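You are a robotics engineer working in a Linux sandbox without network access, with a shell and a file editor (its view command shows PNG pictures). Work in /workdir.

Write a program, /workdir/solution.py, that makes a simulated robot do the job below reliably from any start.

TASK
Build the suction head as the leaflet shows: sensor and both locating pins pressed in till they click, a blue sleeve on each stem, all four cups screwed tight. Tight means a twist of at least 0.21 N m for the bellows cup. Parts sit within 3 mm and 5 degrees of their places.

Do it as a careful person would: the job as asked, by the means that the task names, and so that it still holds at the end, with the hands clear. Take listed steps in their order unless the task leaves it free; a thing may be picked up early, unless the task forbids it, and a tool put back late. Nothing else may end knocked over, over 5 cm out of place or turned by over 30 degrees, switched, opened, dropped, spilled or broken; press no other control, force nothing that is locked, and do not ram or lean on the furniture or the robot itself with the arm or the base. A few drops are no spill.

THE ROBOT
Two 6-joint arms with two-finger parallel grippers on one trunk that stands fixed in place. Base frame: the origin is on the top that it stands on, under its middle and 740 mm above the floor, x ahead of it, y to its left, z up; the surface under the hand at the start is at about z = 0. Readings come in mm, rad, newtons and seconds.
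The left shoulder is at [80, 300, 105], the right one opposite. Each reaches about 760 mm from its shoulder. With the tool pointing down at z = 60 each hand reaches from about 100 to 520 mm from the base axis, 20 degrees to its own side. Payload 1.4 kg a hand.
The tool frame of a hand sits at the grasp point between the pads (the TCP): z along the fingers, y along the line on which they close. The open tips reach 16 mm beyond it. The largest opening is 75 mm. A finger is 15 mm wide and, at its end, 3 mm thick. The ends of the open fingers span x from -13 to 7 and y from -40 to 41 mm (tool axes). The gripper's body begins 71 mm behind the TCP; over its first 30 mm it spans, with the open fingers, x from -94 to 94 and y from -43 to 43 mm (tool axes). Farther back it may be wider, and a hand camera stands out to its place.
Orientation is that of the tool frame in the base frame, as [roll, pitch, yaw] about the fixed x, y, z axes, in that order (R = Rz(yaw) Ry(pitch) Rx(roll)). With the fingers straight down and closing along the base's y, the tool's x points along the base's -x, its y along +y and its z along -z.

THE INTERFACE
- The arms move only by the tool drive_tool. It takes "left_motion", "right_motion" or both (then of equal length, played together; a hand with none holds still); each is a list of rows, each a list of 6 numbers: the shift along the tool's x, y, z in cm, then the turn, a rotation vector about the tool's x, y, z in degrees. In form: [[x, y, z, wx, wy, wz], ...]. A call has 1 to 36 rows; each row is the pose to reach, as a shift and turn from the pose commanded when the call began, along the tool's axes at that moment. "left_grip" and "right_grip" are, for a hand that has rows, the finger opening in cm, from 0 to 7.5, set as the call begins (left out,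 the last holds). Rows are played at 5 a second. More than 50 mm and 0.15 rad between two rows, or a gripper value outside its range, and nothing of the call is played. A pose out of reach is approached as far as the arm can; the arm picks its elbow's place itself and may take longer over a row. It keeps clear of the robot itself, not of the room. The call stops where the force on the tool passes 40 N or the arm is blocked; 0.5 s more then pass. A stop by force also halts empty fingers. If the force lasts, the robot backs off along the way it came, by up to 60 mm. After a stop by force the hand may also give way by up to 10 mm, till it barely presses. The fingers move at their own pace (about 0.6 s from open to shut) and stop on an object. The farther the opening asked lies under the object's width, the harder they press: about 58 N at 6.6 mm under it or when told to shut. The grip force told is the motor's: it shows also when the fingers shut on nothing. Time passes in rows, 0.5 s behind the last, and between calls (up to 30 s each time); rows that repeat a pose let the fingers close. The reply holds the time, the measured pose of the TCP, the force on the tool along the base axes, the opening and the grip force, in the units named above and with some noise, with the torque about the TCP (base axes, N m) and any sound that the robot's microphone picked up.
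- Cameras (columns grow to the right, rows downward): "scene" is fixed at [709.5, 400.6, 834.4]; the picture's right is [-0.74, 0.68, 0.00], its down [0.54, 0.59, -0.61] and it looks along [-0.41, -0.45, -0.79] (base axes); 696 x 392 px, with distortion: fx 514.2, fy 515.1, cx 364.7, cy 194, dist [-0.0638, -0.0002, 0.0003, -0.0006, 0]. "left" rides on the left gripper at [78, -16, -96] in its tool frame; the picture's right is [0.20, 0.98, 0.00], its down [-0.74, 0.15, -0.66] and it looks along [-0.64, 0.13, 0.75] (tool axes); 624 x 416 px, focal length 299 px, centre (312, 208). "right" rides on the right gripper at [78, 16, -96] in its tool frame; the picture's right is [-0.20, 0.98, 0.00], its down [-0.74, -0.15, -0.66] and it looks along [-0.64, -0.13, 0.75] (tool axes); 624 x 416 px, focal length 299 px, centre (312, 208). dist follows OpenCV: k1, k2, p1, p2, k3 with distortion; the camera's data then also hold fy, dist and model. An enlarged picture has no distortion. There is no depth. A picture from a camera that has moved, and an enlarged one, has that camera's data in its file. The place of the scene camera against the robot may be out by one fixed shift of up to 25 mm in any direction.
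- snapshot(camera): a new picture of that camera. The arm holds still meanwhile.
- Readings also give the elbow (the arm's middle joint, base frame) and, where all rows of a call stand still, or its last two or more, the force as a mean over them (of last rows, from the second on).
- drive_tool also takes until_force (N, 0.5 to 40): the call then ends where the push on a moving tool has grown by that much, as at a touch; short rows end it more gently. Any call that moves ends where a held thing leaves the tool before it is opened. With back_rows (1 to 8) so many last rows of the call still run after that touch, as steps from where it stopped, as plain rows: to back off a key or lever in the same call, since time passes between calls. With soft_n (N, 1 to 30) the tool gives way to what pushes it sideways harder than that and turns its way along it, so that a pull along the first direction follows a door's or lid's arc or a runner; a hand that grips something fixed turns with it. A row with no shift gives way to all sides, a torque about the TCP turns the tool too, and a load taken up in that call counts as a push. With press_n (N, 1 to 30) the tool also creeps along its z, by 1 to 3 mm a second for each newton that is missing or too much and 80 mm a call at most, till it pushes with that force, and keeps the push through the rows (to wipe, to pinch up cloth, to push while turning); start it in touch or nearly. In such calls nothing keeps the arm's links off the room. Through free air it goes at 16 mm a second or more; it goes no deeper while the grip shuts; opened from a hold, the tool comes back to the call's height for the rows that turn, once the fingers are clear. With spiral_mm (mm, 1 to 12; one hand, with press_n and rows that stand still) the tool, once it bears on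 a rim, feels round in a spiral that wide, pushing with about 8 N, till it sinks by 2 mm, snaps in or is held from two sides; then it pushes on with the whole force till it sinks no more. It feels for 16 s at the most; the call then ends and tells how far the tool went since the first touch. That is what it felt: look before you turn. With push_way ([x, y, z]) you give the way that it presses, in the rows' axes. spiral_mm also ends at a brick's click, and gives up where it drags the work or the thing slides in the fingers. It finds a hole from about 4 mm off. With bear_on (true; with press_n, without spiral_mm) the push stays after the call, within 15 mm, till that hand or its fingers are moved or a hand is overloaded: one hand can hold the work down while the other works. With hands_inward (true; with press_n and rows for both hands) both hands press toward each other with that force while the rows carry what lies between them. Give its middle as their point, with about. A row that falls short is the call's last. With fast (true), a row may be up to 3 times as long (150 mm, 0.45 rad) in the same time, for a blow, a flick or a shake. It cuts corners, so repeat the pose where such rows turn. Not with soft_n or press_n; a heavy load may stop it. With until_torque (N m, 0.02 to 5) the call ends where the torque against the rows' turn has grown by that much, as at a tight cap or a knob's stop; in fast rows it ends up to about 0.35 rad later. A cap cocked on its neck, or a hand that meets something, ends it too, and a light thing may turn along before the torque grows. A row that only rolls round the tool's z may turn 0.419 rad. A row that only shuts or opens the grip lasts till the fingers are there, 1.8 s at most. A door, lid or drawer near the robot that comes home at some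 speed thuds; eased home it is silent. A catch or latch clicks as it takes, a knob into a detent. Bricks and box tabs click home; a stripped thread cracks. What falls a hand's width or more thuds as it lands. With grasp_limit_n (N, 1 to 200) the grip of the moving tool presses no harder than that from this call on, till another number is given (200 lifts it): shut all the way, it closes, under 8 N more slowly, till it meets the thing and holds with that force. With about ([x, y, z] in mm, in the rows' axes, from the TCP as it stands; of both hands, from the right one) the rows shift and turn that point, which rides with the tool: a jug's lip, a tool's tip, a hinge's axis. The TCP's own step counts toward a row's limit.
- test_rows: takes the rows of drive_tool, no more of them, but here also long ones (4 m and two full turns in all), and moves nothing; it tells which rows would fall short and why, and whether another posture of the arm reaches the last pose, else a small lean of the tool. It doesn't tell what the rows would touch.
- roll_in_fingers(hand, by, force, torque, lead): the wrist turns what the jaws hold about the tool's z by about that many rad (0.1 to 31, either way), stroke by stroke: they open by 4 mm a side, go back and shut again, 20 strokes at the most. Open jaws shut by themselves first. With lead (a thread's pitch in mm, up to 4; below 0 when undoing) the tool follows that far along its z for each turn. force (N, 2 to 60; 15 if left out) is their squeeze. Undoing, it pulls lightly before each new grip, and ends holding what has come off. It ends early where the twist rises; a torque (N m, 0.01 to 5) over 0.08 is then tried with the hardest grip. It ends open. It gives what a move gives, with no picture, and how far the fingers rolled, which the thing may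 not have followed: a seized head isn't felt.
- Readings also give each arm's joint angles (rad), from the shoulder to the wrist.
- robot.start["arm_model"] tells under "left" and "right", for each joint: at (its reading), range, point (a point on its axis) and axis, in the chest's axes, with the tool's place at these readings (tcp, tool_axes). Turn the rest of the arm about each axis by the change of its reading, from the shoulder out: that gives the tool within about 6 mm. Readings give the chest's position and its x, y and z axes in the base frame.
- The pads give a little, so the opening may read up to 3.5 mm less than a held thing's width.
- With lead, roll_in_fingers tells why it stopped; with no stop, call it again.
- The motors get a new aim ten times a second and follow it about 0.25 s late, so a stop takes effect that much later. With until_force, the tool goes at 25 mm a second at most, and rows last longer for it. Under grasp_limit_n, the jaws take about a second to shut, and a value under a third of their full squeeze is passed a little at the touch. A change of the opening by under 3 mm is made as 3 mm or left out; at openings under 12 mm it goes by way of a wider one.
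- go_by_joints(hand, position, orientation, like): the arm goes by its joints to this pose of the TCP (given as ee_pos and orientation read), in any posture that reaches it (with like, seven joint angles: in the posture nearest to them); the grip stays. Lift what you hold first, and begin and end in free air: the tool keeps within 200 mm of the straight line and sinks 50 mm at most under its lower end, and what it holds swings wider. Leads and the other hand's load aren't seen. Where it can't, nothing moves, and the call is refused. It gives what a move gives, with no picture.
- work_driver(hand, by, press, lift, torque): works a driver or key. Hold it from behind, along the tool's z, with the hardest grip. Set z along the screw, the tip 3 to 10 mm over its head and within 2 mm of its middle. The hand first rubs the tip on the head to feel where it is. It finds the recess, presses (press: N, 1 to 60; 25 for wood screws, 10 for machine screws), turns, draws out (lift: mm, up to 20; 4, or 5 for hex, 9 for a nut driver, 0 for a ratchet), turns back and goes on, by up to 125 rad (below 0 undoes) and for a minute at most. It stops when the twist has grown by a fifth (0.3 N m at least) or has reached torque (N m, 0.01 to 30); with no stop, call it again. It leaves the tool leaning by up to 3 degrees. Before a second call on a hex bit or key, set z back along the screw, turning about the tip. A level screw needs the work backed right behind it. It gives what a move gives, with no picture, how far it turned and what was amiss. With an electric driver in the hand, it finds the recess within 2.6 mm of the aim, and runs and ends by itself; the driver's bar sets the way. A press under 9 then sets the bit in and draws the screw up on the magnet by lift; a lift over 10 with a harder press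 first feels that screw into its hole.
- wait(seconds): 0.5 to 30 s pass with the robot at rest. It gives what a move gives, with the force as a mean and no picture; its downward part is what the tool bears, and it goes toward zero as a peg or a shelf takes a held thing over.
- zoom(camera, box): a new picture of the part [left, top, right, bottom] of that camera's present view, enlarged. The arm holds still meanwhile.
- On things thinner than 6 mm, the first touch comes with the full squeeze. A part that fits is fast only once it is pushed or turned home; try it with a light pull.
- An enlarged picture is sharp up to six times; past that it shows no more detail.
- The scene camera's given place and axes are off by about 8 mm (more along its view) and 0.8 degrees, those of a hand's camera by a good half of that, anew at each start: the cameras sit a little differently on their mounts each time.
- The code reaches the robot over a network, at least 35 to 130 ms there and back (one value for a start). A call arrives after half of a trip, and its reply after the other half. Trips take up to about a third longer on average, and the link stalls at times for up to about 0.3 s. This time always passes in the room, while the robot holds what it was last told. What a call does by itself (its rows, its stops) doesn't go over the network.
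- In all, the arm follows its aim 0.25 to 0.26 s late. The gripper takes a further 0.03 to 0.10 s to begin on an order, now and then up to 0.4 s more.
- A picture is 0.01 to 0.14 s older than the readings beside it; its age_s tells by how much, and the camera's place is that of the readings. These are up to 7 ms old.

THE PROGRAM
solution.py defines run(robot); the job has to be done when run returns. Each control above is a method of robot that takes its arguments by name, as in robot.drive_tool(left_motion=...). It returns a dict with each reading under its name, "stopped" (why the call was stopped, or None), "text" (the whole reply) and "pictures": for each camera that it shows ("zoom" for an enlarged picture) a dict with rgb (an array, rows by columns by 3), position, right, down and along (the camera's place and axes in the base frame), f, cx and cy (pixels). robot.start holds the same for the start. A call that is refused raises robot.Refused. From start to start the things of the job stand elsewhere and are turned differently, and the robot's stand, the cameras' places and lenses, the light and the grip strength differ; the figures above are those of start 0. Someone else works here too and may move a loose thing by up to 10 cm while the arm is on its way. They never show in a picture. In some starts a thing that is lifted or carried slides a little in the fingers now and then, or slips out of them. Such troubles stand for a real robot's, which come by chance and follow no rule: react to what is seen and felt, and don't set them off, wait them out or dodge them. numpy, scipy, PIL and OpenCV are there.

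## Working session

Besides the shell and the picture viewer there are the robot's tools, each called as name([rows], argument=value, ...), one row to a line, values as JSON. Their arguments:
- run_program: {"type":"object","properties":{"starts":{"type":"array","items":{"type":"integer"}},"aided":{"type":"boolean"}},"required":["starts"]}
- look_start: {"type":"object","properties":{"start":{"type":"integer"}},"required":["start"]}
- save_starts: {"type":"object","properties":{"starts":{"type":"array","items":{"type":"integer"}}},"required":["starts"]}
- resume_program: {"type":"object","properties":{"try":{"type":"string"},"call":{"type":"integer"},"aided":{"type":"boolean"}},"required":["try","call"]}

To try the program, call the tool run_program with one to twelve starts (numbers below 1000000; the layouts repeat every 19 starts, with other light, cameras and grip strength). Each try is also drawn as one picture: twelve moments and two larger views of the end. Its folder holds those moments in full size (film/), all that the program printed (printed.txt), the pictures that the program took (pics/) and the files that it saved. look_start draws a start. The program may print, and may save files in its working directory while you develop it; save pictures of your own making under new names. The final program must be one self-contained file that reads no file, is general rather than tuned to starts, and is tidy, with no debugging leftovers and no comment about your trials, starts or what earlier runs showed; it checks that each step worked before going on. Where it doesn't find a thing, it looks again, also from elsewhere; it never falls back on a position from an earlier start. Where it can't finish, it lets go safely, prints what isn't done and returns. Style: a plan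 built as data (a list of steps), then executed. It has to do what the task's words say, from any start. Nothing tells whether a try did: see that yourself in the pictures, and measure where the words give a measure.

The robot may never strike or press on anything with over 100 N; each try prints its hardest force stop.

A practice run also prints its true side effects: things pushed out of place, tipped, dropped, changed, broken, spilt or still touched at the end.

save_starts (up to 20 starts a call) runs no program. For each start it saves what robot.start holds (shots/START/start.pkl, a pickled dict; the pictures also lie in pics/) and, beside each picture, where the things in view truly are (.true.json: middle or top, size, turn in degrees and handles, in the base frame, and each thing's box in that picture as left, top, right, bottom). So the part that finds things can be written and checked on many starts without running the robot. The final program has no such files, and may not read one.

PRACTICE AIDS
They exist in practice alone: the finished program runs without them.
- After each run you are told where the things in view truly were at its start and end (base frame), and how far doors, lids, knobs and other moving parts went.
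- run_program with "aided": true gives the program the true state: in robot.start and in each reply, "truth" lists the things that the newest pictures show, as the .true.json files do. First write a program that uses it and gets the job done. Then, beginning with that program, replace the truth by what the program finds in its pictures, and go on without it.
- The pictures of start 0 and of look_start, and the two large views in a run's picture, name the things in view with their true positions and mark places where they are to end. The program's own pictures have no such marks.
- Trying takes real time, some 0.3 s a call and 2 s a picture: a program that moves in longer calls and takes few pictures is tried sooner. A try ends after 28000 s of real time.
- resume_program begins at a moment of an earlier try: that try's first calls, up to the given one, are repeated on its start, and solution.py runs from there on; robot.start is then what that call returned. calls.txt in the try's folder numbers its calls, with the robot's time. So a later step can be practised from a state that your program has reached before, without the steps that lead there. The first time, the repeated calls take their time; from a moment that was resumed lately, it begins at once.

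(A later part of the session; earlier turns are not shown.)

```bash
cd /workdir && cat src/h_work.py
```

```text
# ---------------------------------------------------------------- the robot at the bench

FLOOR = 62.0
HOVER = 3.0
PLAY = 9.0
REGRIP_COST = 20.0
TUCKED = 0.24
LEANS = np.array([0, 10, 20, 28, 36, 43, 48, -14, -26]) * DEG
GRIP_POINT = np.array([1.0, 0, 11.0])


def grip_for(kind, lean):
    """The pose in the tool's frame of a standing part that is taken with this lean."""
    axes = hand_axes(0, lean)
    return inverse(pose(UP * (kind.hold + 4 * abs(np.sin(lean))) - axes @ GRIP_POINT, axes))


def perch(swing, roll=0.0, tuck=0.0):
    """A high, drawn-in posture from which the hand camera overlooks the bench."""
    return np.array([swing, -0.1 - tuck, 1.75 + tuck, 1.3, 0, roll])


def is_in_sight(arm, posture, point, obstacles):
    eye = (arm.tool_in(posture) @ arm.mount)[:3, 3]
    return obstacles.distance(np.linspace(point, eye, 20)[1:], 20.0).min() > 0


class Cell:
    """Both arms and the bench: getting about, looking round and measuring."""

    def __init__(self, robot):
        self.robot, self.bench = robot, Bench()
        self.arms = [Arm(robot, hand) for hand in BASES]
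        self.homes = {arm: perch(arm.read[0], arm.read[5]) for arm in self.arms}
        self.filled = np.vstack([arm.balls() for arm in self.arms])
        self.scene_fault = np.eye(4)
        self.busy = None

    # -- getting about

    def obstacles(self, arm, without=None):
        found = self.bench.obstacles(without)
        for other in self.arms:
            if other is not arm:
                balls = other.balls(self.homes[other] if other is self.busy else None)
                found.balls = np.vstack([found.balls, balls[balls[:, 3] > 9]])
        return found

    def load(self, arm):
        return arm.carried(max(arm.width, arm.opening), arm.held and arm.held.kind, arm.grip)

    def rise(self, arm, height=None):
        """Lifts the hand by the height, or until it and what it holds are over the things on the table."""
        if height is None:
            balls = self.load(arm)
            height = FLOOR + 12 - (apply(arm.tool @ inverse(arm.end), balls[:, :3])[:, 2] - balls[:, 3]).min()
        heights = np.linspace(0, height, 2 + int(abs(height) / 8))[1:]
        while height > 1 and len(heights):
            path = arm.column(arm.tool, heights, straight=-8)
            if path is not None:
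                return arm.follow(path, step=12)
            heights = heights[:-1]

    def go(self, arm, goal, opening=None):
        """Moves through free air."""
        if self.busy not in (None, arm):
            idle, self.busy = self.busy, None
            self.go(idle, self.homes[idle])
        self.busy = arm
        self.rise(arm)
        obstacles, balls = self.obstacles(arm), self.load(arm)
        if opening is not None and opening > arm.width:
            balls = np.vstack([balls, arm.carried(opening)])
        for wanted in (22, 10):
            way = find_way(lambda q: obstacles.clearance(arm, q, balls, FLOOR), arm.posture, goal, wanted)
            if way is not None:
                arm.follow(way[1:], opening=opening)
                break
        if way is None or norm((arm.tool - arm.tool_in(goal))[:3, 3]) > 25:
            raise Setback(f"the {arm.hand} arm finds no free way")

    def find_home(self, arm):
        """A perch near the arm's present posture that keeps well off everything."""
        postures = np.array([perch(arm.read[0] + swing, arm.read[5], tuck)
                             for swing in np.linspace(-0.6, 0.6, 9) for tuck in (0, TUCKED / 2, TUCKED)])
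        postures = postures[np.abs(postures[:, 0]) < 1.7]
        gaps = self.obstacles(arm).clearance(arm, postures, self.load(arm), FLOOR)
        return postures[np.argmax(np.minimum(gaps, 40) - 0.06 * travel(postures, arm.posture))]

    def perches(self, arm, tuck=0.0):
        ahead = bearing(self.bench.plate[:3, 3] - BASES[arm.hand])
        postures = [perch(np.clip(ahead + k * 0.62, -1.7, 1.7), 0, tuck) for k in (0, 1, -1, 2, -2)]
        gaps = self.obstacles(arm).clearance(arm, np.array(postures), self.load(arm), FLOOR)
        return [posture for posture, gap in zip(postures, gaps) if gap > 25] or [self.homes[arm]]

    # -- looking round

    def block_robot(self, view, arms, grow):
        view.block_balls(MAST, grow - 10)
        for arm in self.arms:
            view.block(patch(38 + grow, 102 + grow, 0, 70) + BASES[arm.hand] * (1, 1, 0))
        for arm in arms:
            view.block_balls(arm.balls(), grow)

    def scene_view(self, box=None):
        view = View(picture_from(self.robot, "scene", box))
        view.camera = view.told @ self.scene_fault
        self.block_robot(view, self.arms, 5)
        view.blocked[view.orange() > 0.5] = 0
        return view

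    def hand_view(self, arm, box=None):
        view = arm.look(box)
        self.block_robot(view, [other for other in self.arms if other is not arm], 8)
        return view

    def hand_views(self, arm, points, margin=12):
        """The hand camera's whole picture, and an enlargement of the part that shows the points."""
        whole = self.hand_view(arm)
        return [whole, self.hand_view(arm, whole.box_round(points, margin))]

    def survey_from_above(self):
        view = self.scene_view()
        if overlooks(view, self.bench.plate[:3, 3]):
            self.find_fallen(view, self.scene_view, 7.0)
            self.bench.follow_leaflet(view)
            self.bench.survey(view, 7.0)

    def survey_by_hand(self, arm, view):
        if arm.held:
            view.block(apply(arm.tool @ arm.grip, arm.held.kind.shape.hull() * 1.2))
        self.find_fallen(view, lambda box: self.hand_view(arm, box), 4.0)
        self.bench.survey(view, 5.0)

    def find_fallen(self, view, enlarge, doubt):
        """Has a closer look at whatever in the view may be a part that has fallen."""
        bench, blocked = self.bench, view.blocked.copy()
        for spot in bench.unknown_things(view)[:4] if bench.fallen else ():
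            close = enlarge(view.box_round(spot + Slab(50, 50, -30, []).hull()))
            for kind in bench.fallen:
                part = bench.recognised(close, kind, spot, doubt)
                if part is not None:
                    bench.fallen.remove(kind)
                    bench.parts.append(part)
                    break
            if not bench.fallen:
                break
        view.blocked = blocked

    def search(self, wanted):
        """Looks over the bench from more and more places until wanted() gives something; returns that, or None."""
        for arm in sorted(self.arms, key=lambda a: (not a.sightings, a is not self.busy)):
            with suppress(Setback):
                self.calibrate(arm)
                for posture in self.perches(arm) + self.plate_postures(arm, 3):
                    with suppress(Setback):
                        self.go(arm, posture, OPEN)
                    self.survey_from_above()
                    self.survey_by_hand(arm, self.hand_view(arm))
                    found = wanted()
                    if found:
                        return found
        return None

    def look_for_fallen(self, kind):
        self.bench.fallen.append(kind)
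        self.search(lambda: kind not in self.bench.fallen)

    def by_nearness(self):
        """The arms, the one nearer to the plate first."""
        return sorted(self.arms, key=lambda arm: norm(self.bench.plate[:3, 3] - BASES[arm.hand]))

    def first_looks(self):
        """Gives ever new views of a bench that is hardly known yet; the arms move only drawn in."""
        yield [self.scene_view()]
        for arm in self.arms:
            self.homes[arm] = perch(arm.read[0], arm.read[5], TUCKED)
            arm.follow([self.homes[arm]])
        yield [self.scene_view()] + [self.hand_view(arm) for arm in self.arms]
        arm = self.by_nearness()[0]
        for posture in self.perches(arm, TUCKED)[:3]:
            with suppress(Setback):
                self.go(arm, posture)
            yield [self.scene_view(), self.hand_view(arm)]

    def locate(self):
        """Finds the plate and the leaflet roughly; while they do not show plainly, it looks from more places."""
        for views in self.first_looks():
            for view in views:
                clarity = self.bench.find_plate(view)
            self.bench.set_walls(self.filled)
            if clarity > 0.6:
                return
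        if clarity < 0.25:
            raise Setback("the plate and the leaflet are not to be seen")

    def get_ready(self):
        """Finds the plate, calibrates the arm nearer to it and the scene camera, and surveys the bench."""
        self.locate()
        bench, (main, other) = self.bench, self.by_nearness()
        self.homes = {arm: self.find_home(arm) for arm in self.arms}
        if norm((other.tool - bench.plate)[:2, 3]) < 250:
            self.go(other, self.homes[other])
        self.calibrate(main)
        with suppress(Setback):
            ahead = bearing(bench.leaflet[:3, 3] - BASES[main.hand])
            self.go(main, min(self.perches(main), key=lambda posture: abs(posture[0] - ahead)))
            bench.follow_leaflet(self.hand_view(main))
        bench.set_walls(self.filled)
        bench.doubt = 8.0
        self.homes = {arm: self.find_home(arm) for arm in self.arms}
        self.go(other, self.homes[other])
        bench.doubt = 0.0
        with suppress(Setback):
            self.step_aside(main)
        self.calibrate_scene_camera()
        self.survey_from_above()

    def step_aside(self, arm):
        """Perches the arm where it hides least of the plate and its surroundings from the scene camera."""
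        def hidden(posture):
            view = View(self.robot.start["pictures"]["scene"])
            view.block_balls(arm.balls(posture), 10)
            return sum(view.read(view.blocked, apply(self.bench.plate, points)).mean()
                       for points in (patch(100, 65, 0, 20), patch(350, 180, -40, 35)))

        self.go(arm, min(self.perches(arm), key=hidden))

    def calibrate_scene_camera(self):
        """Finds the scene camera's true pose from where it shows the plate."""
        plate, whole = self.bench.plate, self.scene_view()
        guess, score = best_placing(whole, Colours(whole).plate_marks(), plate[:2, 3], 80, 6, [bearing(plate[:, 0])])
        guess = shifted(guess, UP * PLATE_TOP) if score > 0.25 else plate
        close = self.scene_view(whole.box_round(apply(guess, PLATE.hull()), 8))
        x = np.r_[(plate - guess)[:3, 3] @ whole.told[:3, :3], 0, 0, 0]
        self.scene_fault, spread = small_pose(x), np.array([14, 14, 14, 0.008, 0.008, 0.008])

        def place_of(y):
            return inverse(whole.told @ small_pose(y)) @ plate

        x = fit_edges([whole], PLATE, place_of, x, np.zeros(6), spread, (3, 3, 2)).x
        fit = fit_edges([close], PLATE, place_of, x, np.zeros(6), spread, (6, 4, 3, 2))
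        log('scene', score, (plate - guess)[:2, 3], fit.x[:3], fit.x[3:] / DEG, fit.share, fit.count, show=([close], PLATE, fit))  #DEV
        if fit.share > 0.4:
            self.scene_fault = small_pose(fit.x)

    # -- measuring

    def viewpoints(self, arm, point, count, part=None):
        """Postures that show the point, or the part there, and differ from each other as much as they can."""
        obstacles, postures, chosen = self.obstacles(arm, part), [], []
        ahead = bearing(point - BASES[arm.hand])
        for heading, lean, back, height in itertools.product(
                ahead + np.arange(-90, 91, 30) * DEG, (0, 0.2, 0.4), (30, 90, 150, 220), (128, 163)):
            position = point * (1, 1, 0) - turn("z", heading)[:, 0] * back + UP * height
            tool = pose(position, hand_axes(heading, lean))
            seen, posture = unit(apply(inverse(tool @ arm.mount), point)), arm.posture_for(tool)
            if posture is not None and leeway(posture) > 0.1 and abs(seen[0]) < 0.3 and -0.42 < seen[1] < -0.08:
                if part is None or is_in_sight(arm, posture, point, obstacles):
                    postures.append(posture)
        if postures:
            gaps = obstacles.clearance(arm, np.array(postures), arm.carried(OPEN), FLOOR)
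            postures = np.array(postures)[gaps >= min(15, np.median(gaps))]
            away = -travel(postures, np.median(postures, 0))
            for _ in range(count):
                chosen.append(postures[away.argmax()])
                away = np.min([travel(postures, posture) for posture in chosen], 0)
        return chosen

    def plate_postures(self, arm, count):
        return self.viewpoints(arm, self.bench.plate[:3, 3], count)

    def look_closer(self, part):
        """Measures a part from wherever a hand camera can see it."""
        for arm in sorted(self.arms, key=lambda a: not a.sightings):
            for posture in self.viewpoints(arm, part.middle, 2, part):
                with suppress(Setback):
                    self.calibrate(arm)
                    self.go(arm, posture, OPEN)
                    if part not in self.bench.parts or self.sight_part(arm, part):
                        return

    def calibrate(self, arm):
        """Shows the plate to the hand camera from several postures, unless that has been done."""
        for posture in self.plate_postures(arm, 12) if len(arm.sightings) < 3 else ():
            with suppress(Setback):
                self.go(arm, posture, OPEN)
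                view = self.hand_view(arm)
                if arm.mount_fits:
                    self.sight_plate(arm, [view])
            if len(arm.sightings) >= 5:
                return
        if len(arm.sightings) < 3:
            raise Setback(f"the {arm.hand} hand's camera does not make out the plate")

    def fit_plate(self, arm, views):
        """The plate's pose in the camera's frame, or None. If it is not where expected, it is sought farther."""
        def place_of(x):
            return expected @ small_pose(x)

        def tried(x, spread, least):
            nearby = grid((6, 1), (6, 1), (3, 3), 0, 0, 0)
            fit = find_edges(views[:1], shape, place_of, x, spread, nearby, (5, 4, 3, 2), keep=2)
            fit = fit_edges(views, shape, place_of, fit.x, np.zeros(6), spread, (2, 1.5))
            log('  plate', fit.x[:3], fit.x[3:] / DEG, fit.share, fit.count, show=(views, shape, fit))  #DEV
            return fit if fit.share > least and fit.count > 60 else None

        expected = inverse(views[0].camera) @ self.bench.plate
        screens = [(arm.held.kind.shape, inverse(self.bench.plate) @ arm.tool @ arm.grip)] if arm.held else []
        shape = Group([(PLATE, np.eye(4))] + self.bench.fixtures(), screens)
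        narrow, wide = np.array([3, 3, 2, 0.01, 0.01, 0.01]), np.array([20, 20, 12, 0.05, 0.05, 0.06])
        fit = tried(np.zeros(6), *((narrow, 0.5) if len(arm.sightings) >= 3 else (wide, 0.72)))
        if fit is None:
            rough = find_edges([views[0].coarse(views[0].orange(), 3)], PLATE, place_of, np.zeros(6), wide,
                               grid((45, 3), (45, 3), (14, 7), 0, 0, (0.2, 0.05)), (5, 4, 3, 2))
            fit = tried(rough.x, wide, 0.72)
        return fit and fit.place

    def sight_plate(self, arm, views):
        """The plate's pose as these views show it, or None. It also goes into the arm's calibration."""
        place = self.fit_plate(arm, views)
        if place is None:
            return None
        if not arm.held or len(arm.sightings) < 14:
            arm.sightings.append((arm.read, place))
            alone = not any(other.sightings for other in self.arms if other is not arm)
            found = arm.calibrate(self.bench.plate, (30, 30, 0.1) if alone else (1, 1, 0.004))
            self.bench.plate = found if alone else self.bench.plate
            for view in views:
                view.camera = arm.tool @ arm.mount
        return views[0].camera @ place

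    def sight_holder(self, views, reach):
        """Measures where the holder stands; tells whether it was made out."""
        bench, camera = self.bench, views[0].camera
        expected = inverse(camera) @ shifted(bench.holder, UP * (HOLDER_TOP - bench.holder[2, 3]))
        stock = [part for part in bench.parts if part.slot is not None]
        group = Group([(HOLDER, np.eye(4))] + [(part.kind.shape, pose((part.slot, 0, -HOLDER_DEPTH))) for part in stock],
                      bench.screens(bench.holder, stock))
        fit = find_edges(views[:1], group, lambda x: expected @ flat_pose(x[0], x[1], x[3], x[2]), np.zeros(4),
                         np.array([reach, reach, 1.2, 0.08]), grid((reach, 1), (reach, 1), (3, 3), (0.004 * reach, 0.02)),
                         shows=lambda points: apply(camera, points)[:, 2] > 0)
        log('  holder', fit.x, fit.share, fit.count, show=(views, group, fit))  #DEV
        bench.holder_missed = fit.share <= 0.4
        if fit.share > 0.4:
            bench.set_holder(camera @ fit.place, 2.0)
        return fit.share > 0.4

    def sight_part(self, arm, part):
        """Measures where a loose part rests; tells whether it was made out."""
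        def place_of(x):
            return inverse(views[0].camera) @ part.kind.resting(spot + x[:3], part.heading + x[3], part.tip)

        views, reach = self.hand_views(arm, part.hull(), 12 + 2 * part.doubt), 4 + 2.5 * part.doubt
        made_out = part.slot is None or self.sight_holder(views, reach)
        if made_out:
            shape = Group([(part.kind.shape, np.eye(4))], self.bench.screens(part.place, [part]))
            if part.slot is None:
                spot, low = np.r_[part.spot[:2], PLATE_TOP * (part.spot[2] > 30)], -9
                trials = grid((reach, 0.6), (reach, 0.6), (2, 2), (0.1 * part.lying, 0.05))
            else:
                spot, low, reach, trials = part.spot, HOLDER_TOP - 2, 1.0, grid(0, 0, 0, 0)
            fit = find_edges(views, shape, place_of, np.zeros(4), np.array([reach, reach, 0.6, 0.1 * part.lying + 1e-4]),
                             trials, shows=lambda points: apply(views[0].camera, points)[:, 2] > low)
            log('  part', part.kind.name, part.spot, part.tip, fit.x, fit.share, fit.count, show=(views, shape, fit))  #DEV
            made_out = fit.share > 0.48 and fit.count > 30
        if made_out:
            part.spot, part.heading, part.doubt = spot + fit.x[:3], part.heading + fit.x[3], 1.0
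            self.bench.block_parts(views[0], [part])
        self.survey_by_hand(arm, views[0])
        return made_out

    def sight_grip(self, arm, views):
        """Measures how the part sits in the fingers; tells whether it was made out or is merely hidden."""
        def shows(points):
            x, y, z = apply(arm.mount, points).T
            return (np.abs(y) < arm.width / 2 - 1.5) | (z > Fingers.TIP + 2) | (z < -8)

        def place_of(x):
            return inverse(arm.mount) @ arm.taken_with @ hold @ small_pose(np.r_[x, 0]) @ inverse(hold)

        hold = pose(UP * arm.held.kind.hold)
        shape = Group([(arm.held.kind.shape, np.eye(4))], self.bench.screens(arm.tool @ arm.grip, ()))
        hidden = [view.blocked for view in views]
        for view in views:
            view.blocked = np.zeros_like(view.blocked)
        firm = np.array([0.6, 0.25, 0.6, 0.003, 0.015])
        fit = find_edges(views[::-1], shape, place_of, np.zeros(5), firm, grid((2, 0.5), 0, (2, 0.5), 0, 0),
                         shows=shows, keep=2)
        slid = find_edges(views[::-1], shape, place_of, np.zeros(5), np.array([5, 0.3, 8, 0.005, 0.08]),
                          grid((8, 0.7), 0, (16, 0.7), 0, (0.2, 0.04)), shows=shows, keep=4)
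        for view, blocked in zip(views, hidden):
            view.blocked = blocked
        log('  grip', fit.x[:3], fit.x[3:] / DEG, fit.share, fit.count, '|', slid.x[:3], slid.x[3:] / DEG, slid.share, show=(views, shape, fit))  #DEV
        if fit.shown < 50:
            return True
        if slid.share > max(fit.share + 0.08 * (norm(fit.x / firm) < 3), 0.5):
            log('! slid', slid.x[:3], slid.x[3:] / DEG, fit.share, slid.share, show=(views, shape, slid))  #DEV
            fit, arm.taken_with = slid, arm.mount @ slid.place
        if fit.share > 0.45:
            arm.grip = arm.mount @ fit.place
        return fit.share > 0.45
```

```bash
cd /workdir && cat src/i_job.py
```

```text
# ---------------------------------------------------------------- taking parts and setting them down

@dataclass
class Grasp:
    """A way to hold a part where it rests: its pose in the tool's frame, and how it is turned on the bench.

    With a slant, the hand comes in from so far ahead and draws the part out that way.
    """
    arm: Arm
    part: Part
    grip: np.ndarray
    heading: float
    tip: float
    slant: float = 0.0
    opening: float = 0.0
    cost: float = 0.0

    def place(self):
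        heading = self.part.heading + np.pi * (self.tip < 0) if self.part.lying else self.heading
        return self.part.kind.resting(self.part.spot, heading, self.tip)

    def aside(self):
        return self.slant * turn("z", self.heading)[:, 0]

    def tool(self, height=0.0):
        """The tool's pose at a height on its way to the part."""
        return shifted(self.place() @ inverse(self.grip), way_up(height, self.aside()))

    def clear(self):
        """How far the hand has to rise for its fingertips to be over the part."""
        return self.part.top + 6 - apply(self.tool(), (0, 0, Fingers.TIP))[2]

    def path(self):
        """Postures from the grasp up to the one over it from which the part is measured; or None."""
        clear = self.clear()
        over = max(FLOOR + 14 + Fingers.TIP - self.tool()[2, 3], clear + 3)
        return self.arm.column(self.tool(), (0, clear / 2, clear, (clear + over) / 2, over), clear - 2, self.aside())

    def lifts_freely(self, obstacles):
        """Whether the part gets no nearer to anything on its way up than it is where it rests."""
        shape = self.part.kind.shape
        axis = apply(self.place(), np.linspace(0.6 * shape.radius, shape.height - 0.6 * shape.radius, 3)[:, None] * UP)
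        ways = np.array([way_up(height, self.aside()) for height in range(0, 72, 4)])
        gaps = obstacles.distance(axis + ways[:, None], 40.0).min(1) - shape.radius
        return gaps.min() > min(gaps[0] - 0.5, 2)


def lean_of(grip):
    return np.arctan2(grip[2, 0], -grip[2, 2])


def strain(gap, posture):
    """How awkward a posture is that keeps this gap."""
    return 12 / max(gap, 0.5) + 10 * max(0.15 - leeway(posture), 0) + 0.15 * abs(posture[5])


def headings_at(arm, position, step):
    """Headings of the hand at a position, in the order in which a screw is turned in."""
    return bearing(position - BASES[arm.hand]) - np.arange(-132, 133, step) * DEG


def attitudes(arm, part, step):
    """The headings from which a part may be taken, each with the angle by which it is tipped that way."""
    if part.lying:
        return [(part.heading, np.pi / 2), (part.heading + np.pi, -np.pi / 2)]
    return [(heading, part.tip) for heading in headings_at(arm, part.spot, step)]


def rated(grasp, obstacles):
    """The grasp with the opening that suits it and its cost, or None if there is no room for it."""
    arm, part, path = grasp.arm, grasp.part, grasp.path()
    for play in (14, 8) if path is not None else ():
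        gap = obstacles.clearance(arm, np.array(path), arm.carried(part.kind.width + play)).min()
        if gap > 1.5 and grasp.lifts_freely(obstacles):
            blind = [not is_in_sight(arm, posture, part.middle, obstacles) for posture in (path[2], path[-1])]
            grasp.cost = strain(gap, path[0]) + 6 / play + 4 * blind[0] + 12 * blind[1] + 0.07 * abs(grasp.slant)
            grasp.opening = part.kind.width + play
            return grasp
    return None


class Handling(Cell):
    """Choosing parts, taking them and setting them down."""

    def seat_path(self, arm, step, grip, heading):
        """Postures with a part held thus at home, over its seat, and well clear of it; or None."""
        kind = step.kind
        tool = pose(apply(self.bench.plate, (*step.seat, kind.home)), turn("z", heading)) @ inverse(grip)
        rise = kind.mouth - kind.home + HOVER + 6
        return arm.column(tool, (0, rise, rise + 22), straight=rise)

    def seat_strains(self, arm, step, grip, headings):
        """How awkward it is at each heading to fit a part held thus; infinite where it can't be done."""
        kind, obstacles = step.kind, self.obstacles(arm, step.seat)
        foot = apply(self.bench.plate, (*step.seat, kind.mouth + HOVER + 3))
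        balls, strains = arm.carried(kind.width + PLAY), []
        for heading in headings:
            path = self.seat_path(arm, step, grip, heading)
            gap = -1 if path is None else obstacles.clearance(arm, np.array(path), balls[balls[:, 3] > 2.5]).min()
            blind = gap > 3 and not is_in_sight(arm, path[1], foot, obstacles)
            strains.append(strain(gap, path[1]) + 2 * blind if gap > 3 else np.inf)
        return np.array(strains)

    def best_heading(self, arm, step, grip, least_steps=0):
        """The cost of fitting a part held thus, the heading to do it at, and how far the hand can turn from it."""
        headings = headings_at(arm, apply(self.bench.plate, (*step.seat, 0)), 8)
        strains = self.seat_strains(arm, step, grip, headings)
        if step.kind is not CUPS:
            return strains.min(), headings[strains.argmin()], 0.0
        spans = [(first, last) for first, last in itertools.product(range(len(headings)), repeat=2)
                 if least_steps <= last - first <= 18]
        costs = [strains[first:last + 1].max() + 30 / max(last - first, 3) for first, last in spans]
        first, last = spans[int(np.argmin(costs))]
        return min(costs), headings[first], headings[first] - headings[last]

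    def fitting_costs(self, step):
        """A function that gives the cost of fitting the step's part with an arm and a lean."""
        @functools.lru_cache(None)
        def cost(arm, lean):
            fitting = self.best_heading(arm, step, grip_for(step.kind, lean))[0]
            return min(fitting, REGRIP_COST) + 10 * abs(wrapped(lean)) + 4 * (not arm.sightings)

        return cost

    def choices(self, parts, arms, fitting, thorough=False):
        """Grasps on the parts, the best first; they may call for setting the part down.

        A thorough choice has more headings and slanted ways, and leaves out no costly ones.
        """
        options = []
        for arm, part in itertools.product(arms, parts):
            if norm((part.spot - BASES[arm.hand])[:2]) > 720 or arm in part.barred:
                continue
            obstacles = self.obstacles(arm, part)
            slants = (0, 18, -18, 36, -36) if thorough and part.slot is None else (0,)
            for lean, (heading, tip) in itertools.product(LEANS, attitudes(arm, part, 6 if thorough else 12)):
                least = fitting(arm, lean + tip) + 3 * part.failures
                if thorough or least < min((option.cost for option in options), default=np.inf):
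                    grip = grip_for(part.kind, lean + tip)
                    for grasp in filter(None, (rated(Grasp(arm, part, grip, heading, tip, s), obstacles) for s in slants)):
                        grasp.cost += least
                        options.append(grasp)
                        if grasp.cost < least + 3:
                            break
        return sorted(options, key=lambda grasp: grasp.cost)

    def choose(self, step):
        """The best grasp for the step, or None. A part that lies on the plate comes first."""
        parts, fitting = [part for part in self.bench.parts if part.kind is step.kind], self.fitting_costs(step)
        for group in ([part for part in parts if part.spot[2] > 30], parts):
            options = self.choices(group, self.arms, fitting)
            if not options or options[0].cost > 13:
                options = self.choices(group, self.arms, fitting, thorough=True)
            if options:
                return options[0]
        return None

    def choose_measured(self, step):
        """Like choose, after a closer look at the parts whose places are in doubt."""
        doubtful = [part for part in self.bench.parts if part.kind is step.kind and part.doubt > 2]
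        for part in doubtful:
            self.look_closer(part)
        return self.choose(step) if doubtful else None

    def fetch(self, step):
        """The arm that holds a part for the step in a way that lets it be fitted."""
        for _ in range(4):
            if not (self.busy and self.busy.held):
                self.survey_from_above()
                grasp = self.choose(step) or self.choose_measured(step) or self.search(lambda: self.choose(step))
                if grasp is None:
                    self.bench.forget_doubtful()
                    raise Setback(f"no {step.kind.name} is to be found within reach")
                self.take(self.approach(step, grasp))
            if self.best_heading(self.busy, step, self.busy.grip)[0] < np.inf:
                return self.busy
            self.set_down(self.busy, step)
        raise Setback(f"the {step.kind.name} cannot be held so as to fit it")

    def approach(self, step, grasp):
        """Measures the part from above; returns this grasp, or a better one for the part as it then is known."""
        arm, part, name = grasp.arm, grasp.part, grasp.part.kind.name
        log(name, arm.hand, part.spot.round(), 'lean', round(lean_of(grasp.grip) / DEG), 'tip', round(grasp.tip / DEG), 'slant', grasp.slant, 'heading', round(grasp.heading / DEG), 'cost', grasp.cost)  #DEV
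        part.failures += 1
        self.calibrate(arm)
        self.go(arm, self.free_path(grasp)[-1], grasp.opening)
        if not self.sight_part(arm, part) and not (part in self.bench.parts and self.sight_part(arm, part)):
            self.look_again(arm, part)
            raise Setback(f"the {name} is not as it was")
        if self.is_feasible(grasp):
            return grasp
        for grasp in filter(self.is_feasible, self.choices([part], [arm], self.fitting_costs(step), True)[:150]):
            log('! other grasp', round(lean_of(grasp.grip) / DEG), 'heading', round(grasp.heading / DEG), 'slant', grasp.slant, 'cost', grasp.cost)  #DEV
            self.go(arm, grasp.path()[-1], grasp.opening)
            return grasp
        part.barred += (arm,)
        raise Setback(f"the {arm.hand} hand cannot get at the {name}")

    def look_again(self, arm, part):
        """Finds out whether a part that was not made out rests in another way than was thought."""
        bench = self.bench
        if part.slot is not None and bench.holder_missed:
            self.search(lambda: not bench.holder_missed)
        elif part.slot is None and part in bench.parts:
            bench.parts.remove(part)
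            view = self.hand_views(arm, part.spot + Slab(50, 50, -30, []).hull())[1]
            found = bench.recognised(view, part.kind, np.r_[part.spot[:2], PLATE_TOP * (part.spot[2] > 30)], 3.0)
            if found is not None:
                part.spot, part.heading, part.tip, part.doubt = found.spot, found.heading, found.tip, found.doubt
            if found is not None or part.kind in (SLEEVES, CUPS) and not part.tip:
                bench.parts.append(part)
            else:
                bench.fallen.append(part.kind)

    def is_free(self, grasp):
        arm, path = grasp.arm, grasp.path()
        obstacles = self.obstacles(arm, grasp.part)
        return (path is not None and grasp.lifts_freely(obstacles)
                and obstacles.clearance(arm, np.array(path), arm.carried(grasp.opening)).min() > 0.5)

    def is_feasible(self, grasp):
        """Whether the grasp's path is free, also of the robot's body if the hand is a little off."""
        if not self.is_free(grasp):
            return False
        arm = grasp.arm
        near = [arm.posture_for(shifted(grasp.tool(), 4 * turn("z", k * np.pi / 2)[:, 0] - 3 * UP)) for k in range(4)]
        return arm.is_let_through(grasp.path()[::-1] + [posture for posture in near if posture is not None])

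    def free_path(self, grasp):
        """The grasp's path, if it is still free as the bench is known now."""
        if not self.is_free(grasp):
            raise Setback(f"the way to the {grasp.part.kind.name}'s place is not free")
        return grasp.path()

    def poise(self, grasp):
        """Corrects the hand's place until the open fingers stand just over the part."""
        arm, part = grasp.arm, grasp.part
        arm.follow(self.free_path(grasp)[:1:-1], step=8)
        for attempt in range(5):
            self.free_path(grasp)
            arm.ease_onto(grasp.tool(grasp.clear() - 2))
            if is_in_sight(arm, arm.posture, part.middle, self.obstacles(arm, part)) and not self.sight_part(arm, part):
                raise Setback(f"the {part.kind.name} is no longer under the fingers")
            log('  poised', (arm.tool - grasp.tool(grasp.clear() - 2))[:3, 3])  #DEV
            if norm((grasp.tool(grasp.clear() - 2) - arm.tool)[:2, 3]) < 1.5 + 0.4 * attempt:
                return
        raise Setback(f"the hand does not come to rest over the {part.kind.name}")

    def take(self, grasp):
        """Comes down round the part, grips it and lifts it."""
        arm, part, name = grasp.arm, grasp.part, grasp.part.kind.name
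        self.poise(grasp)
        path = self.free_path(grasp)
        try:
            arm.follow([arm.reach(grasp.tool(height)) for height in np.linspace(grasp.clear() - 6, 0, 7)], step=6)
            log('  down', (arm.tool - grasp.tool())[:3, 3], arm.force)  #DEV
            if 4.5 < (arm.tool - grasp.tool())[2, 3] < 12:
                arm.follow(path[:1], step=3, push=0.5 * (path[0] - arm.posture))
                log('  down', (arm.tool - grasp.tool())[:3, 3], arm.force)  #DEV
            if (arm.tool - grasp.tool())[2, 3] > 6.5:
                raise Setback(f"the fingers do not get down round the {name}")
            arm.set_fingers(0)
            log('  closed', arm.width, arm.force)  #DEV
            if not arm.holds(part.kind):
                arm.set_fingers(grasp.opening)
                raise Setback(f"the fingers did not close on the {name}")
            grip = inverse(arm.tool) @ grasp.place()
            arm.held, arm.grip = part, shifted(grip, (0, -apply(grip, UP * part.kind.hold)[1], 0))
            arm.taken_with = arm.grip
            self.bench.parts.remove(part)
            self.bench.ground.append(part.spot[:2])
        finally:
            if grasp.slant:
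                arm.follow(path[1:-1], step=8)
        self.rise(arm)

    def free_spots(self, arm):
        """Places on the table with room round them, those in easy reach of both this arm and the plate first."""
        bench = self.bench
        fitter = min(BASES.values(), key=lambda base: norm(bench.plate[:3, 3] - base))
        table = cv2.convexHull(np.float32(bench.ground + [bench.plate[:2, 3]] + [p.spot[:2] for p in bench.parts]))
        spots = apply(bench.plate, patch(360, 210, -PLATE_TOP, 40))
        room = self.obstacles(arm).distance(spots + 25 * UP, 110.0)
        inside = np.array([cv2.pointPolygonTest(table, tuple(spot[:2]), True) for spot in spots])
        cost = np.abs(norm(spots - fitter) - 370) + 0.3 * norm(spots - BASES[arm.hand]) - 2 * room
        return [spots[k] for k in cost.argsort() if room[k] > 45 and inside[k] > 0]

    def ways_to_set_down(self, arm):
        """Grasps that set the held part on the table, upright if it can be, the easiest of each spot first.

        A sleeve or a cup may be let go a little tipped; it then falls into place.
        """
        kind, lean, obstacles = arm.held.kind, lean_of(arm.grip), self.obstacles(arm)
        tips = np.array([0, 10, -10, 18, -18, 90, -90, 74, -74] if kind in (SLEEVES, CUPS) else [0, 90, -90]) * DEG
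        spots = self.free_spots(arm)[:24]
        for tip, spot in itertools.product(tips[np.abs(wrapped(lean - tips) - 3 * DEG) < 50 * DEG], spots):
            options = []
            for heading in headings_at(arm, spot, 12):
                part = Part(kind, spot, 4.0, heading + np.pi * (tip < 0), np.pi / 2 * (abs(tip) > 1), None, arm.held.failures - 1)
                options.append(rated(Grasp(arm, part, arm.grip, heading, tip), obstacles))
            yield from sorted(filter(None, options), key=lambda grasp: grasp.cost)[:None if abs(tip) > 1 else 1]

    def set_down(self, arm, step=None):
        """Sets the held part on the table, so that it can be taken with a better grip for the step."""
        def is_gain(grasp):
            again = self.choices([grasp.part], self.arms, fitting)
            return bool(again) and (again[0].cost < REGRIP_COST + 3 * grasp.part.failures
                                    or abs(lean_of(again[0].grip)) < abs(lean_of(arm.grip)) - 20 * DEG)

        fitting = step and self.fitting_costs(step)
        grasp = next((grasp for grasp in self.ways_to_set_down(arm) if step is None or is_gain(grasp)), None)
        if grasp is None:
            raise Setback(f"there is no place to set the {arm.held.kind.name} down")
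        log('! set down', grasp.part.spot, 'heading', round(grasp.heading / DEG), 'tip', round(grasp.tip / DEG))  #DEV
        self.go(arm, grasp.path()[-1])
        views = self.hand_views(arm, apply(arm.tool @ arm.grip, arm.held.kind.shape.hull()))
        self.survey_by_hand(arm, views[0])
        self.sight_grip(arm, views)
        grasp.grip = arm.grip
        self.free_path(grasp)
        arm.ease_onto(grasp.tool(8))
        self.lower(arm, pose(grasp.place()[:3, 3]), 0.5, force=2.5)
        self.let_go(arm, grasp.part.kind)
        self.bench.parts.append(grasp.part)
        self.rise(arm)

    def depth(self, arm, mouth):
        """How far the foot of the held part is under a pose."""
        return -(inverse(mouth) @ arm.tool @ arm.grip)[2, 3]

    def lower(self, arm, mouth, depth, force=0.0, aside=np.zeros(3)):
        """Leads the part's foot so deep under the pose and so far aside, and bears on it with a force."""
        down = -mouth[:3, 2]
        way = down * (depth - self.depth(arm, mouth)) + aside
        path = [arm.reach(shifted(arm.tool, way * share)) for share in np.linspace(0, 1, 2 + int(norm(way) / 6))[1:]]
        arm.follow(path, step=3, push=arm.lead_for(arm.grip[:3, 3], down * force + 1.5 * unit(aside)))
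        log('  lowered', depth, force, (inverse(mouth) @ arm.tool @ arm.grip)[:3, 3], (inverse(mouth) @ arm.tool @ arm.grip)[:2, 2] / DEG, arm.force, arm.heard)  #DEV

    def let_go(self, arm, kind):
        arm.relax()
        arm.set_fingers(kind.width + PLAY)
        arm.held = None
```

```bash
cd /workdir && cat src/j_fit.py src/k_run.py
```

```text
# ---------------------------------------------------------------- fitting parts

PITCH = 1.25
TWIST = 0.47
ATTEMPTS = 10


class Job(Handling):
    """The steps of the work."""

    def seat_of(self, step, height=0.0, plate=None):
        """The pose of a part whose foot is on the step's seat, so high over the plate."""
        return (self.bench.plate if plate is None else plate) @ pose((*step.seat, height))

    def measure_at_seat(self, arm, step):
        """The pose of the seat's mouth; what the hand holds is measured afresh in the same pictures."""
        points = apply(self.seat_of(step), patch(10, 10, 0, 20))
        views = self.hand_views(arm, np.vstack([points, apply(arm.tool @ arm.grip, step.kind.shape.hull())]))
        if arm.held and not self.sight_grip(arm, views):
            raise Setback(f"the {step.kind.name} is not made out in the fingers")
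        return self.seat_of(step, step.kind.mouth, self.sight_plate(arm, views))

    def height_on_seat(self, arm, step, expected):
        """How high over the plate the hand camera shows the foot of the step's part, or None."""
        def tried(height):
            place = self.seat_of(step, height, plate)
            shape = Group([(kind.shape, np.eye(4))], self.bench.screens(place, ()))
            fit = find_edges(views[::-1], shape, lambda x: inverse(views[0].camera) @ place @ pose(x), np.zeros(3),
                             np.array([0.5, 0.5, 3]), grid(0, 0, (2.5, 0.5)), (3, 2, 1.5), keep=1)
            log('  on seat', height, fit.x, fit.share, fit.count, show=(views, shape, fit) if height == expected else None)  #DEV
            return fit.share * (fit.count > 30), height + fit.x[2]

        kind = step.kind
        views = self.hand_views(arm, np.vstack([apply(self.seat_of(step, height), kind.shape.hull())
                                                for height in (kind.home, kind.mouth)]))
        plate = self.sight_plate(arm, views)
        share, height = tried(expected)
        if share < 0.7:
            share, height = max(tried(height) for height in np.arange(kind.home, kind.mouth + 1, 4))
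        return height if share > 0.5 else None

    def inspect(self, step):
        """Looks whether the step's part is on its seat, from elsewhere too if need be; returns its height or None."""
        arm, built = self.busy, self.bench.built
        for posture in [None] + self.plate_postures(arm, 4):
            if posture is not None:
                self.go(arm, posture, OPEN)
            expected = built.pop(step.key)
            height = self.height_on_seat(arm, step, expected)
            built[step.key] = expected if height is None else max(height, step.kind.home)
            if height is not None:
                return height
        del built[step.key]
        self.look_for_fallen(step.kind)
        return None

    def check(self, step):
        height = self.inspect(step)
        log('checked', step.kind.name, height and height - step.kind.home)  #DEV
        if height is None or height > step.kind.home + 2:
            raise Setback(f"the {step.kind.name} is not home on its seat")
        self.bench.built[step.key] = step.kind.home

    def line_up(self, arm, step, offset):
        """Brings the held part to just over its seat, offset along the heading; returns the seat's mouth."""
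        cost, heading, _ = self.best_heading(arm, step, arm.grip)
        if cost == np.inf:
            raise Setback(f"the {step.kind.name} cannot be fitted as it is held")
        self.go(arm, self.seat_path(arm, step, arm.grip, heading)[-1])
        for attempt in range(6):
            mouth = shifted(self.measure_at_seat(arm, step), turn("z", heading)[:, 0] * offset)
            foot = inverse(mouth) @ arm.tool @ arm.grip
            log('  foot', foot[:3, 3], foot[:2, 2] / DEG)  #DEV
            if 0 < foot[2, 3] < HOVER + 3 and norm(foot[:2, 3]) < 0.4 + 0.12 * attempt and norm(foot[:2, 2]) < 1.2 * DEG:
                break
            arm.ease_onto(self.tool_at(arm, mouth, heading, -HOVER))
        return mouth

    def tool_at(self, arm, mouth, heading, depth):
        """The tool's pose when it holds a part at this heading and so deep in the seat."""
        return mouth @ flat_pose(0, 0, heading - bearing(mouth[:, 0]), -depth) @ inverse(arm.grip)

    def feel_in(self, arm, mouth):
        """Lowers the part, and draws it about if it stands on the seat's rim; tells whether it went in."""
        self.lower(arm, mouth, 5.0, force=1.0)
        inward = bearing((mouth - arm.tool @ arm.grip)[:3, 3])
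        for angle in inward + np.array([0, 120, -120]) * DEG:
            if self.depth(arm, mouth) < 2.3:
                aside = (mouth - arm.tool @ arm.grip)[:3, 3] * (1, 1, 0) + 1.2 * turn("z", angle)[:, 0]
                self.lower(arm, mouth, 5.0, aside=aside)
        if 1.4 < self.depth(arm, mouth) < 3:
            self.lower(arm, mouth, 8.0, force=1.0)
        return self.depth(arm, mouth) >= 3

    def enter(self, step):
        """Fetches a part and lowers it until its foot is in the seat; returns the arm and the seat's mouth."""
        arm = self.fetch(step)
        for offset in (0, 0, 1.2, -1.2, 0, 2.4, -2.4):
            mouth = self.line_up(arm, step, offset)
            arm.heard = ""
            if self.feel_in(arm, mouth):
                return arm, mouth
            log('! missed', step.kind.name)  #DEV
            self.withdraw(arm, mouth)
        raise Setback(f"the {step.kind.name} does not enter its seat")

    def come_round(self, step):
        """Lowers open fingers round the part on the step's seat.

        Returns the arm, the seat's mouth, the hand's heading and how far the hand can turn from it.
        """
        kind = step.kind
        ways = [(self.best_heading(arm, step, grip_for(kind, lean), 4), arm, lean) for arm in self.arms for lean in LEANS]
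        (cost, heading, span), arm, lean = min(ways, key=lambda w: w[0][0] + 10 * abs(w[2]) + 4 * (not w[1].sightings))
        if cost == np.inf:
            raise Setback(f"no hand can get round the {kind.name} on its seat")
        self.calibrate(arm)
        arm.grip, arm.heard = grip_for(kind, lean), ""
        self.go(arm, self.seat_path(arm, step, arm.grip, heading)[-1], kind.width + PLAY)
        mouth = self.measure_at_seat(arm, step)
        arm.ease_onto(self.tool_at(arm, mouth, heading, -HOVER - 6))
        arm.ease_onto(self.tool_at(arm, mouth, heading, kind.mouth - self.bench.built[step.key]))
        return arm, mouth, heading, span

    def grip_on_seat(self, arm, step):
        arm.set_fingers(0)
        if not arm.holds(step.kind):
            raise Setback(f"the fingers did not close on the {step.kind.name}")

    def hold_in_seat(self, step):
        """Gets a part into its seat, or takes hold of the one that is there; returns the arm and the seat's mouth."""
        if step.key not in self.bench.built:
            return self.enter(step)
        arm, mouth, _, _ = self.come_round(step)
        self.grip_on_seat(arm, step)
        return arm, mouth

    def withdraw(self, arm, mouth):
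        self.lower(arm, mouth, -8.0)
        arm.relax()

    def leave(self, arm, step, mouth):
        """Lets go of the part on its seat and lifts the fingers off it."""
        kind = step.kind
        self.bench.built[step.key] = np.clip(kind.mouth - self.depth(arm, mouth), kind.home, kind.mouth)
        self.let_go(arm, kind)
        self.rise(arm, kind.shape.height - kind.hold + 12)

    def press_in(self, step):
        """Presses a part into its hole, harder and harder, until it clicks."""
        arm, mouth = self.hold_in_seat(step)
        for force in (2, 6, 10, 15, 20, 25, 30, 35):
            self.lower(arm, mouth, -step.kind.home, force)
            if "snap" in arm.heard or "click" in arm.heard:
                break
        else:
            if arm.held and self.depth(arm, mouth) < -step.kind.home - 1:
                self.withdraw(arm, mouth)
                raise Setback(f"the {step.kind.name} does not click")
        self.leave(arm, step, mouth)
        self.check(step)

    def slide_on(self, step):
        """Slides a sleeve down its stem to the plate."""
        if self.bench.built.get(step.key, np.inf) > step.kind.home + 2:
            arm, mouth = self.hold_in_seat(step)
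            self.lower(arm, mouth, step.kind.mouth - 3)
            for force in (1, 3, 6):
                self.lower(arm, mouth, step.kind.mouth, force)
                if self.depth(arm, mouth) > step.kind.mouth - 1.5:
                    break
            if arm.held and self.depth(arm, mouth) < 6:
                self.withdraw(arm, mouth)
                raise Setback("the sleeve does not go down its stem")
            self.leave(arm, step, mouth)
        self.check(step)

    def screw_on(self, step):
        """Sets a cup on its stem with a first turn, takes it anew and screws it tight."""
        if step.key not in self.bench.built:
            arm, mouth = self.enter(step)
            _, heading, span = self.best_heading(arm, step, arm.grip)
            if span:
                self.stroke(arm, mouth, heading - span)
            self.leave(arm, step, mouth)
        self.tighten(step)
        self.check(step)

    def angle_to(self, arm, heading):
        """How far the hand has to turn inward to get to the heading."""
        return wrapped(bearing((arm.tool @ arm.grip)[:, 0]) - heading - 1.2) + 1.2

    def stroke(self, arm, mouth, last):
        """Turns the cup in until the hand has the last heading; tells whether the twist rose before that."""
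        angle, depth = self.angle_to(arm, last), self.depth(arm, mouth)
        path = [arm.reach(self.tool_at(arm, mouth, last + angle - turned, depth + PITCH * turned / (2 * np.pi)))
                for turned in np.linspace(0, angle, 2 + int(abs(angle) / 0.16))[1:]]
        try:
            arm.follow(path, push=arm.lead_for(arm.grip[:3, 3], -2 * UP), until_torque=0.35)
        except Stop as stop:
            log('  stop', str(stop)[20:60], self.angle_to(arm, last) / DEG, arm.torque)  #DEV
            if "torque" not in str(stop):
                raise
            return True
        log('  stroke', angle / DEG, (inverse(mouth) @ arm.tool @ arm.grip)[:3, 3], arm.force, arm.torque, arm.width)  #DEV
        return False

    def snug(self, arm, mouth, last, idle):
        """Turns on in small steps; tells whether the twist got to its mark over the idle one."""
        depth, before = self.depth(arm, mouth), 0.0
        for left in np.arange(self.angle_to(arm, last) - 4 * DEG, -4 * DEG, -4 * DEG)[:8]:
            arm.follow([arm.reach(self.tool_at(arm, mouth, last + left, depth))], push=np.zeros(6))
            twist = arm.torque[2] - idle
            log('  snug', left / DEG, self.angle_to(arm, last) / DEG, twist, arm.force, arm.heard)  #DEV
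            if twist > TWIST and before > 0.6 * TWIST:
                return True
            before = twist
        return False

    def tighten(self, step):
        """Screws the cup that stands on its stem home, stroke by stroke, and twists it tight."""
        arm, mouth, first, span = self.come_round(step)
        depth, idle = CUPS.mouth - self.bench.built[step.key], [0.05]
        for count in range(int(6 * 2 * np.pi / span)):
            self.grip_on_seat(arm, step)
            if self.stroke(arm, mouth, first - span):
                if self.snug(arm, mouth, first - span, np.clip(np.median(idle), 0, 0.2)):
                    log('tight', round(np.degrees((count + 1) * span - self.angle_to(arm, first - span))), 'lean', round(lean_of(arm.grip) / DEG), 'idle', np.median(idle))  #DEV
                    return self.leave(arm, step, mouth)
            else:
                idle.append(arm.torque[2])
            turned = span - self.angle_to(arm, first - span)
            depth = min(depth + PITCH * turned / (2 * np.pi), CUPS.mouth - CUPS.home)
            self.let_go(arm, CUPS)
            arm.follow([arm.reach(self.tool_at(arm, mouth, first - angle, depth))
                        for angle in np.linspace(turned, 0, 12)[1:]])
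        raise Setback("the cup does not get tight")

    # -- going on after a setback

    def get_free(self, step):
        """Leaves a part that is in its seat there, opens fingers that carry nothing, and lifts the hand.

        Tells whether a part has been lost on the way.
        """
        arm, lost = self.busy, False
        arm.relax()
        if arm.held:
            foot = (inverse(self.seat_of(step, step.kind.mouth)) @ arm.tool @ arm.grip)[:3, 3]
            lost = arm.is_empty and norm(foot[:2]) > 12
            log('lost' if arm.is_empty else '  held', arm.width, foot, arm.heard)  #DEV
            if lost:
                arm.held = None
            elif arm.is_empty or norm(foot[:2]) < 4 and foot[2] < -2.5:
                self.leave(arm, step, self.seat_of(step, step.kind.mouth))
        if not arm.held and arm.opening == 0:
            self.let_go(arm, step.kind)
        self.rise(arm, 20)
        return lost

    def recover(self, step, attempt):
        """Frees the hand and finds out what has become of the step's part; a stubborn one is taken anew."""
        if self.busy is None:
            return
        if self.get_free(step):
            self.look_for_fallen(step.kind)
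        elif step.key in self.bench.built:
            self.inspect(step)
        elif self.busy.held and attempt % 3 == 0:
            self.set_down(self.busy)

    def carry_out(self, step):
        """Does the step, beginning anew after each setback; the last setback is passed on."""
        for attempt in range(ATTEMPTS):
            try:
                if attempt:
                    self.recover(step, attempt)
                return step.action(self, step)
            except (Setback, self.robot.Refused) as setback:
                log('SETBACK', step.kind and step.kind.name, step.seat, setback)  #DEV
                if attempt == ATTEMPTS - 1:
                    raise

    def finish(self, unfinished=None):
        """Sets down what is still held from an unfinished step and takes the hand out of the way."""
        if self.busy is not None:
            if unfinished:
                self.get_free(unfinished)
            if self.busy.held:
                self.set_down(self.busy)
            self.go(self.busy, self.homes[self.busy], OPEN)

    def prepare(self, step):
        """Begins with a fresh look at the bench."""
        self.bench, self.scene_fault = Bench(), np.eye(4)
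        for arm in self.arms:
            arm.forget_calibration()
        self.get_ready()
        log('plate', self.bench.plate[:3, 3], bearing(self.bench.plate[:, 0]) / DEG, len(self.bench.parts))  #DEV


# ---------------------------------------------------------------- the plan

@dataclass(frozen=True)
class Step:
    """What to do, with which kind of part, and where on the plate."""
    words: str
    action: object
    kind: Kind = None
    seat: tuple = None

    @property
    def key(self):
        return self.kind, self.seat


PLAN = ([Step("find the plate and the parts", Job.prepare),
         Step("press the sensor in", Job.press_in, SENSORS, (0, 0))]
        + [Step(f"press locating pin {n} in", Job.press_in, PINS, seat) for n, seat in enumerate(PIN_PLACES, 1)]
        + [Step(f"slide sleeve {n} on", Job.slide_on, SLEEVES, seat) for n, seat in enumerate(STEM_PLACES, 1)]
        + [Step(f"screw cup {n} tight", Job.screw_on, CUPS, seat) for n, seat in enumerate(STEM_PLACES, 1)])


def run(robot):
    job, undone = Job(robot), list(PLAN)
    try:
        while undone:
            job.carry_out(undone[0])
            undone.pop(0)
    except (Setback, robot.Refused) as setback:
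        print(f"Stopped: {setback}. Not done: {', '.join(step.words for step in undone)}.")
    for _ in range(3):
        try:
            job.finish(*undone[:1])
            break
        except (Setback, robot.Refused) as setback:
            print(f"The hand is not clear yet: {setback}.")
    if not undone:
        print("The suction head is built.")
```

```bash
cd /workdir && grep -nE "SETBACK|\] cup |  part cup|recognised" runs/033_start101/log.txt | cut -c1-200 | tail -50; cat devtail.py | head -80
```

```text
140:[204] SETBACK sleeve (-68, 36) the sleeve is no longer under the fingers
215:[317] cup right [230.   3.   0.] lean 0 tip 0 slant 0 heading 37 cost 3.75
216:[320]   part cup [229.75   2.66   0.  ] 0.00 [-2.12  1.19  0.81 -0.  ] 0.83 327 #100
217:[326]   part cup [227.64   3.85   0.81] 0.00 [ 0.1   0.49  0.55 -0.  ] 0.77 311 #101
254:[401] cup right [ 470. -456.    0.] lean 0 tip 0 slant 0 heading -69 cost 3.91
255:[404]   part cup [ 470.08 -456.      0.  ] 0.00 [-6.42 -0.99  2.21 -0.  ] 0.76 300 #115
256:[410]   part cup [ 463.66 -456.99    2.21] 0.00 [-0.48 -0.1   2.44 -0.  ] 0.70 282 #116
295:[488] cup right [ 530. -420.    0.] lean 0 tip 0 slant 0 heading -134 cost 4.93
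296:[492]   part cup [ 530.08 -420.      0.  ] 0.00 [-4.33 -3.11  2.56 -0.  ] 0.80 311 #131
297:[498]   part cup [ 525.75 -423.11    2.56] 0.00 [-0.26  0.18  2.21 -0.  ] 0.76 307 #132
341:[609] SETBACK cup (68, 36) no cup is to be found within reach
350:[647] SETBACK cup (68, 36) no cup is to be found within reach
359:[685] SETBACK cup (68, 36) no cup is to be found within reach
368:[723] SETBACK cup (68, 36) no cup is to be found within reach
377:[761] SETBACK cup (68, 36) no cup is to be found within reach
386:[799] SETBACK cup (68, 36) no cup is to be found within reach
395:[837] SETBACK cup (68, 36) no cup is to be found within reach
404:[875] SETBACK cup (68, 36) no cup is to be found within reach
413:[913] SETBACK cup (68, 36) no cup is to be found within reach
422:[951] SETBACK cup (68, 36) no cup is to be found within reach

import time,pickle,traceback
np.set_printoptions(precision=2, suppress=True, linewidth=200)
DUMP={};LOG=[];SHOWN=[0];QUIET=[False];CALLS=[0]
def log(*a,show=None):
    s=' '.join(f'{x:.2f}' if isinstance(x,(float,np.floating)) else str(x) for x in a)
    if show is not None:
        views,shape,fit=show;SHOWN[0]+=1;s+=f' #{SHOWN[0]}';ims=[]
        for v in views:
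            im=cv2.resize((255*(v.rgb/255.)**.7).astype(np.uint8),None,fx=1.5,fy=1.5,interpolation=cv2.INTER_CUBIC)
            P,T=shape.edges(inverse(fit.place)[:3,3]);px,n,ok=v.outline(fit.place,P,T)
            for u,k in zip((px+.5)*1.5-.5,ok):
                if abs(u).max()<5000: cv2.circle(im,(int(u[0]*16),int(u[1]*16)),8,(0,255,0) if k else (255,0,0),-1,cv2.LINE_AA,4)
            ims.append(im)
        cv2.imwrite(f'f{SHOWN[0]:03}.jpg',np.hstack(ims)[...,::-1],[1,85])
    LOG.append(f'[{CALLS[0]}] '+s)
    if not QUIET[0] or s.startswith(('SETBACK','lost','!')): print(s[:150])
class Spy:
    def __init__(s,r): s.r=r;s.start=r.start;s.Refused=r.Refused;s.rec=[]
    def __getattr__(s,n):
        def f(**k):
            CALLS[0]+=1;o=getattr(s.r,n)(**k);s.rec.append((n,k,o));return o
        return f
def spied(main):
    def run(robot):
        spy=Spy(robot);t0=time.process_time()
        try: main(spy)
        except Exception: print(traceback.format_exc()[-900:]);LOG.append(traceback.format_exc())
        print('cpu',round(time.process_time()-t0),'calls',CALLS[0])
        open('log.txt','w').write('\n'.join(LOG));pickle.dump((robot.start,spy.rec),open('rec.pkl','wb'));pickle.dump(DUMP,open('dump.pkl','wb'))
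    return run
```

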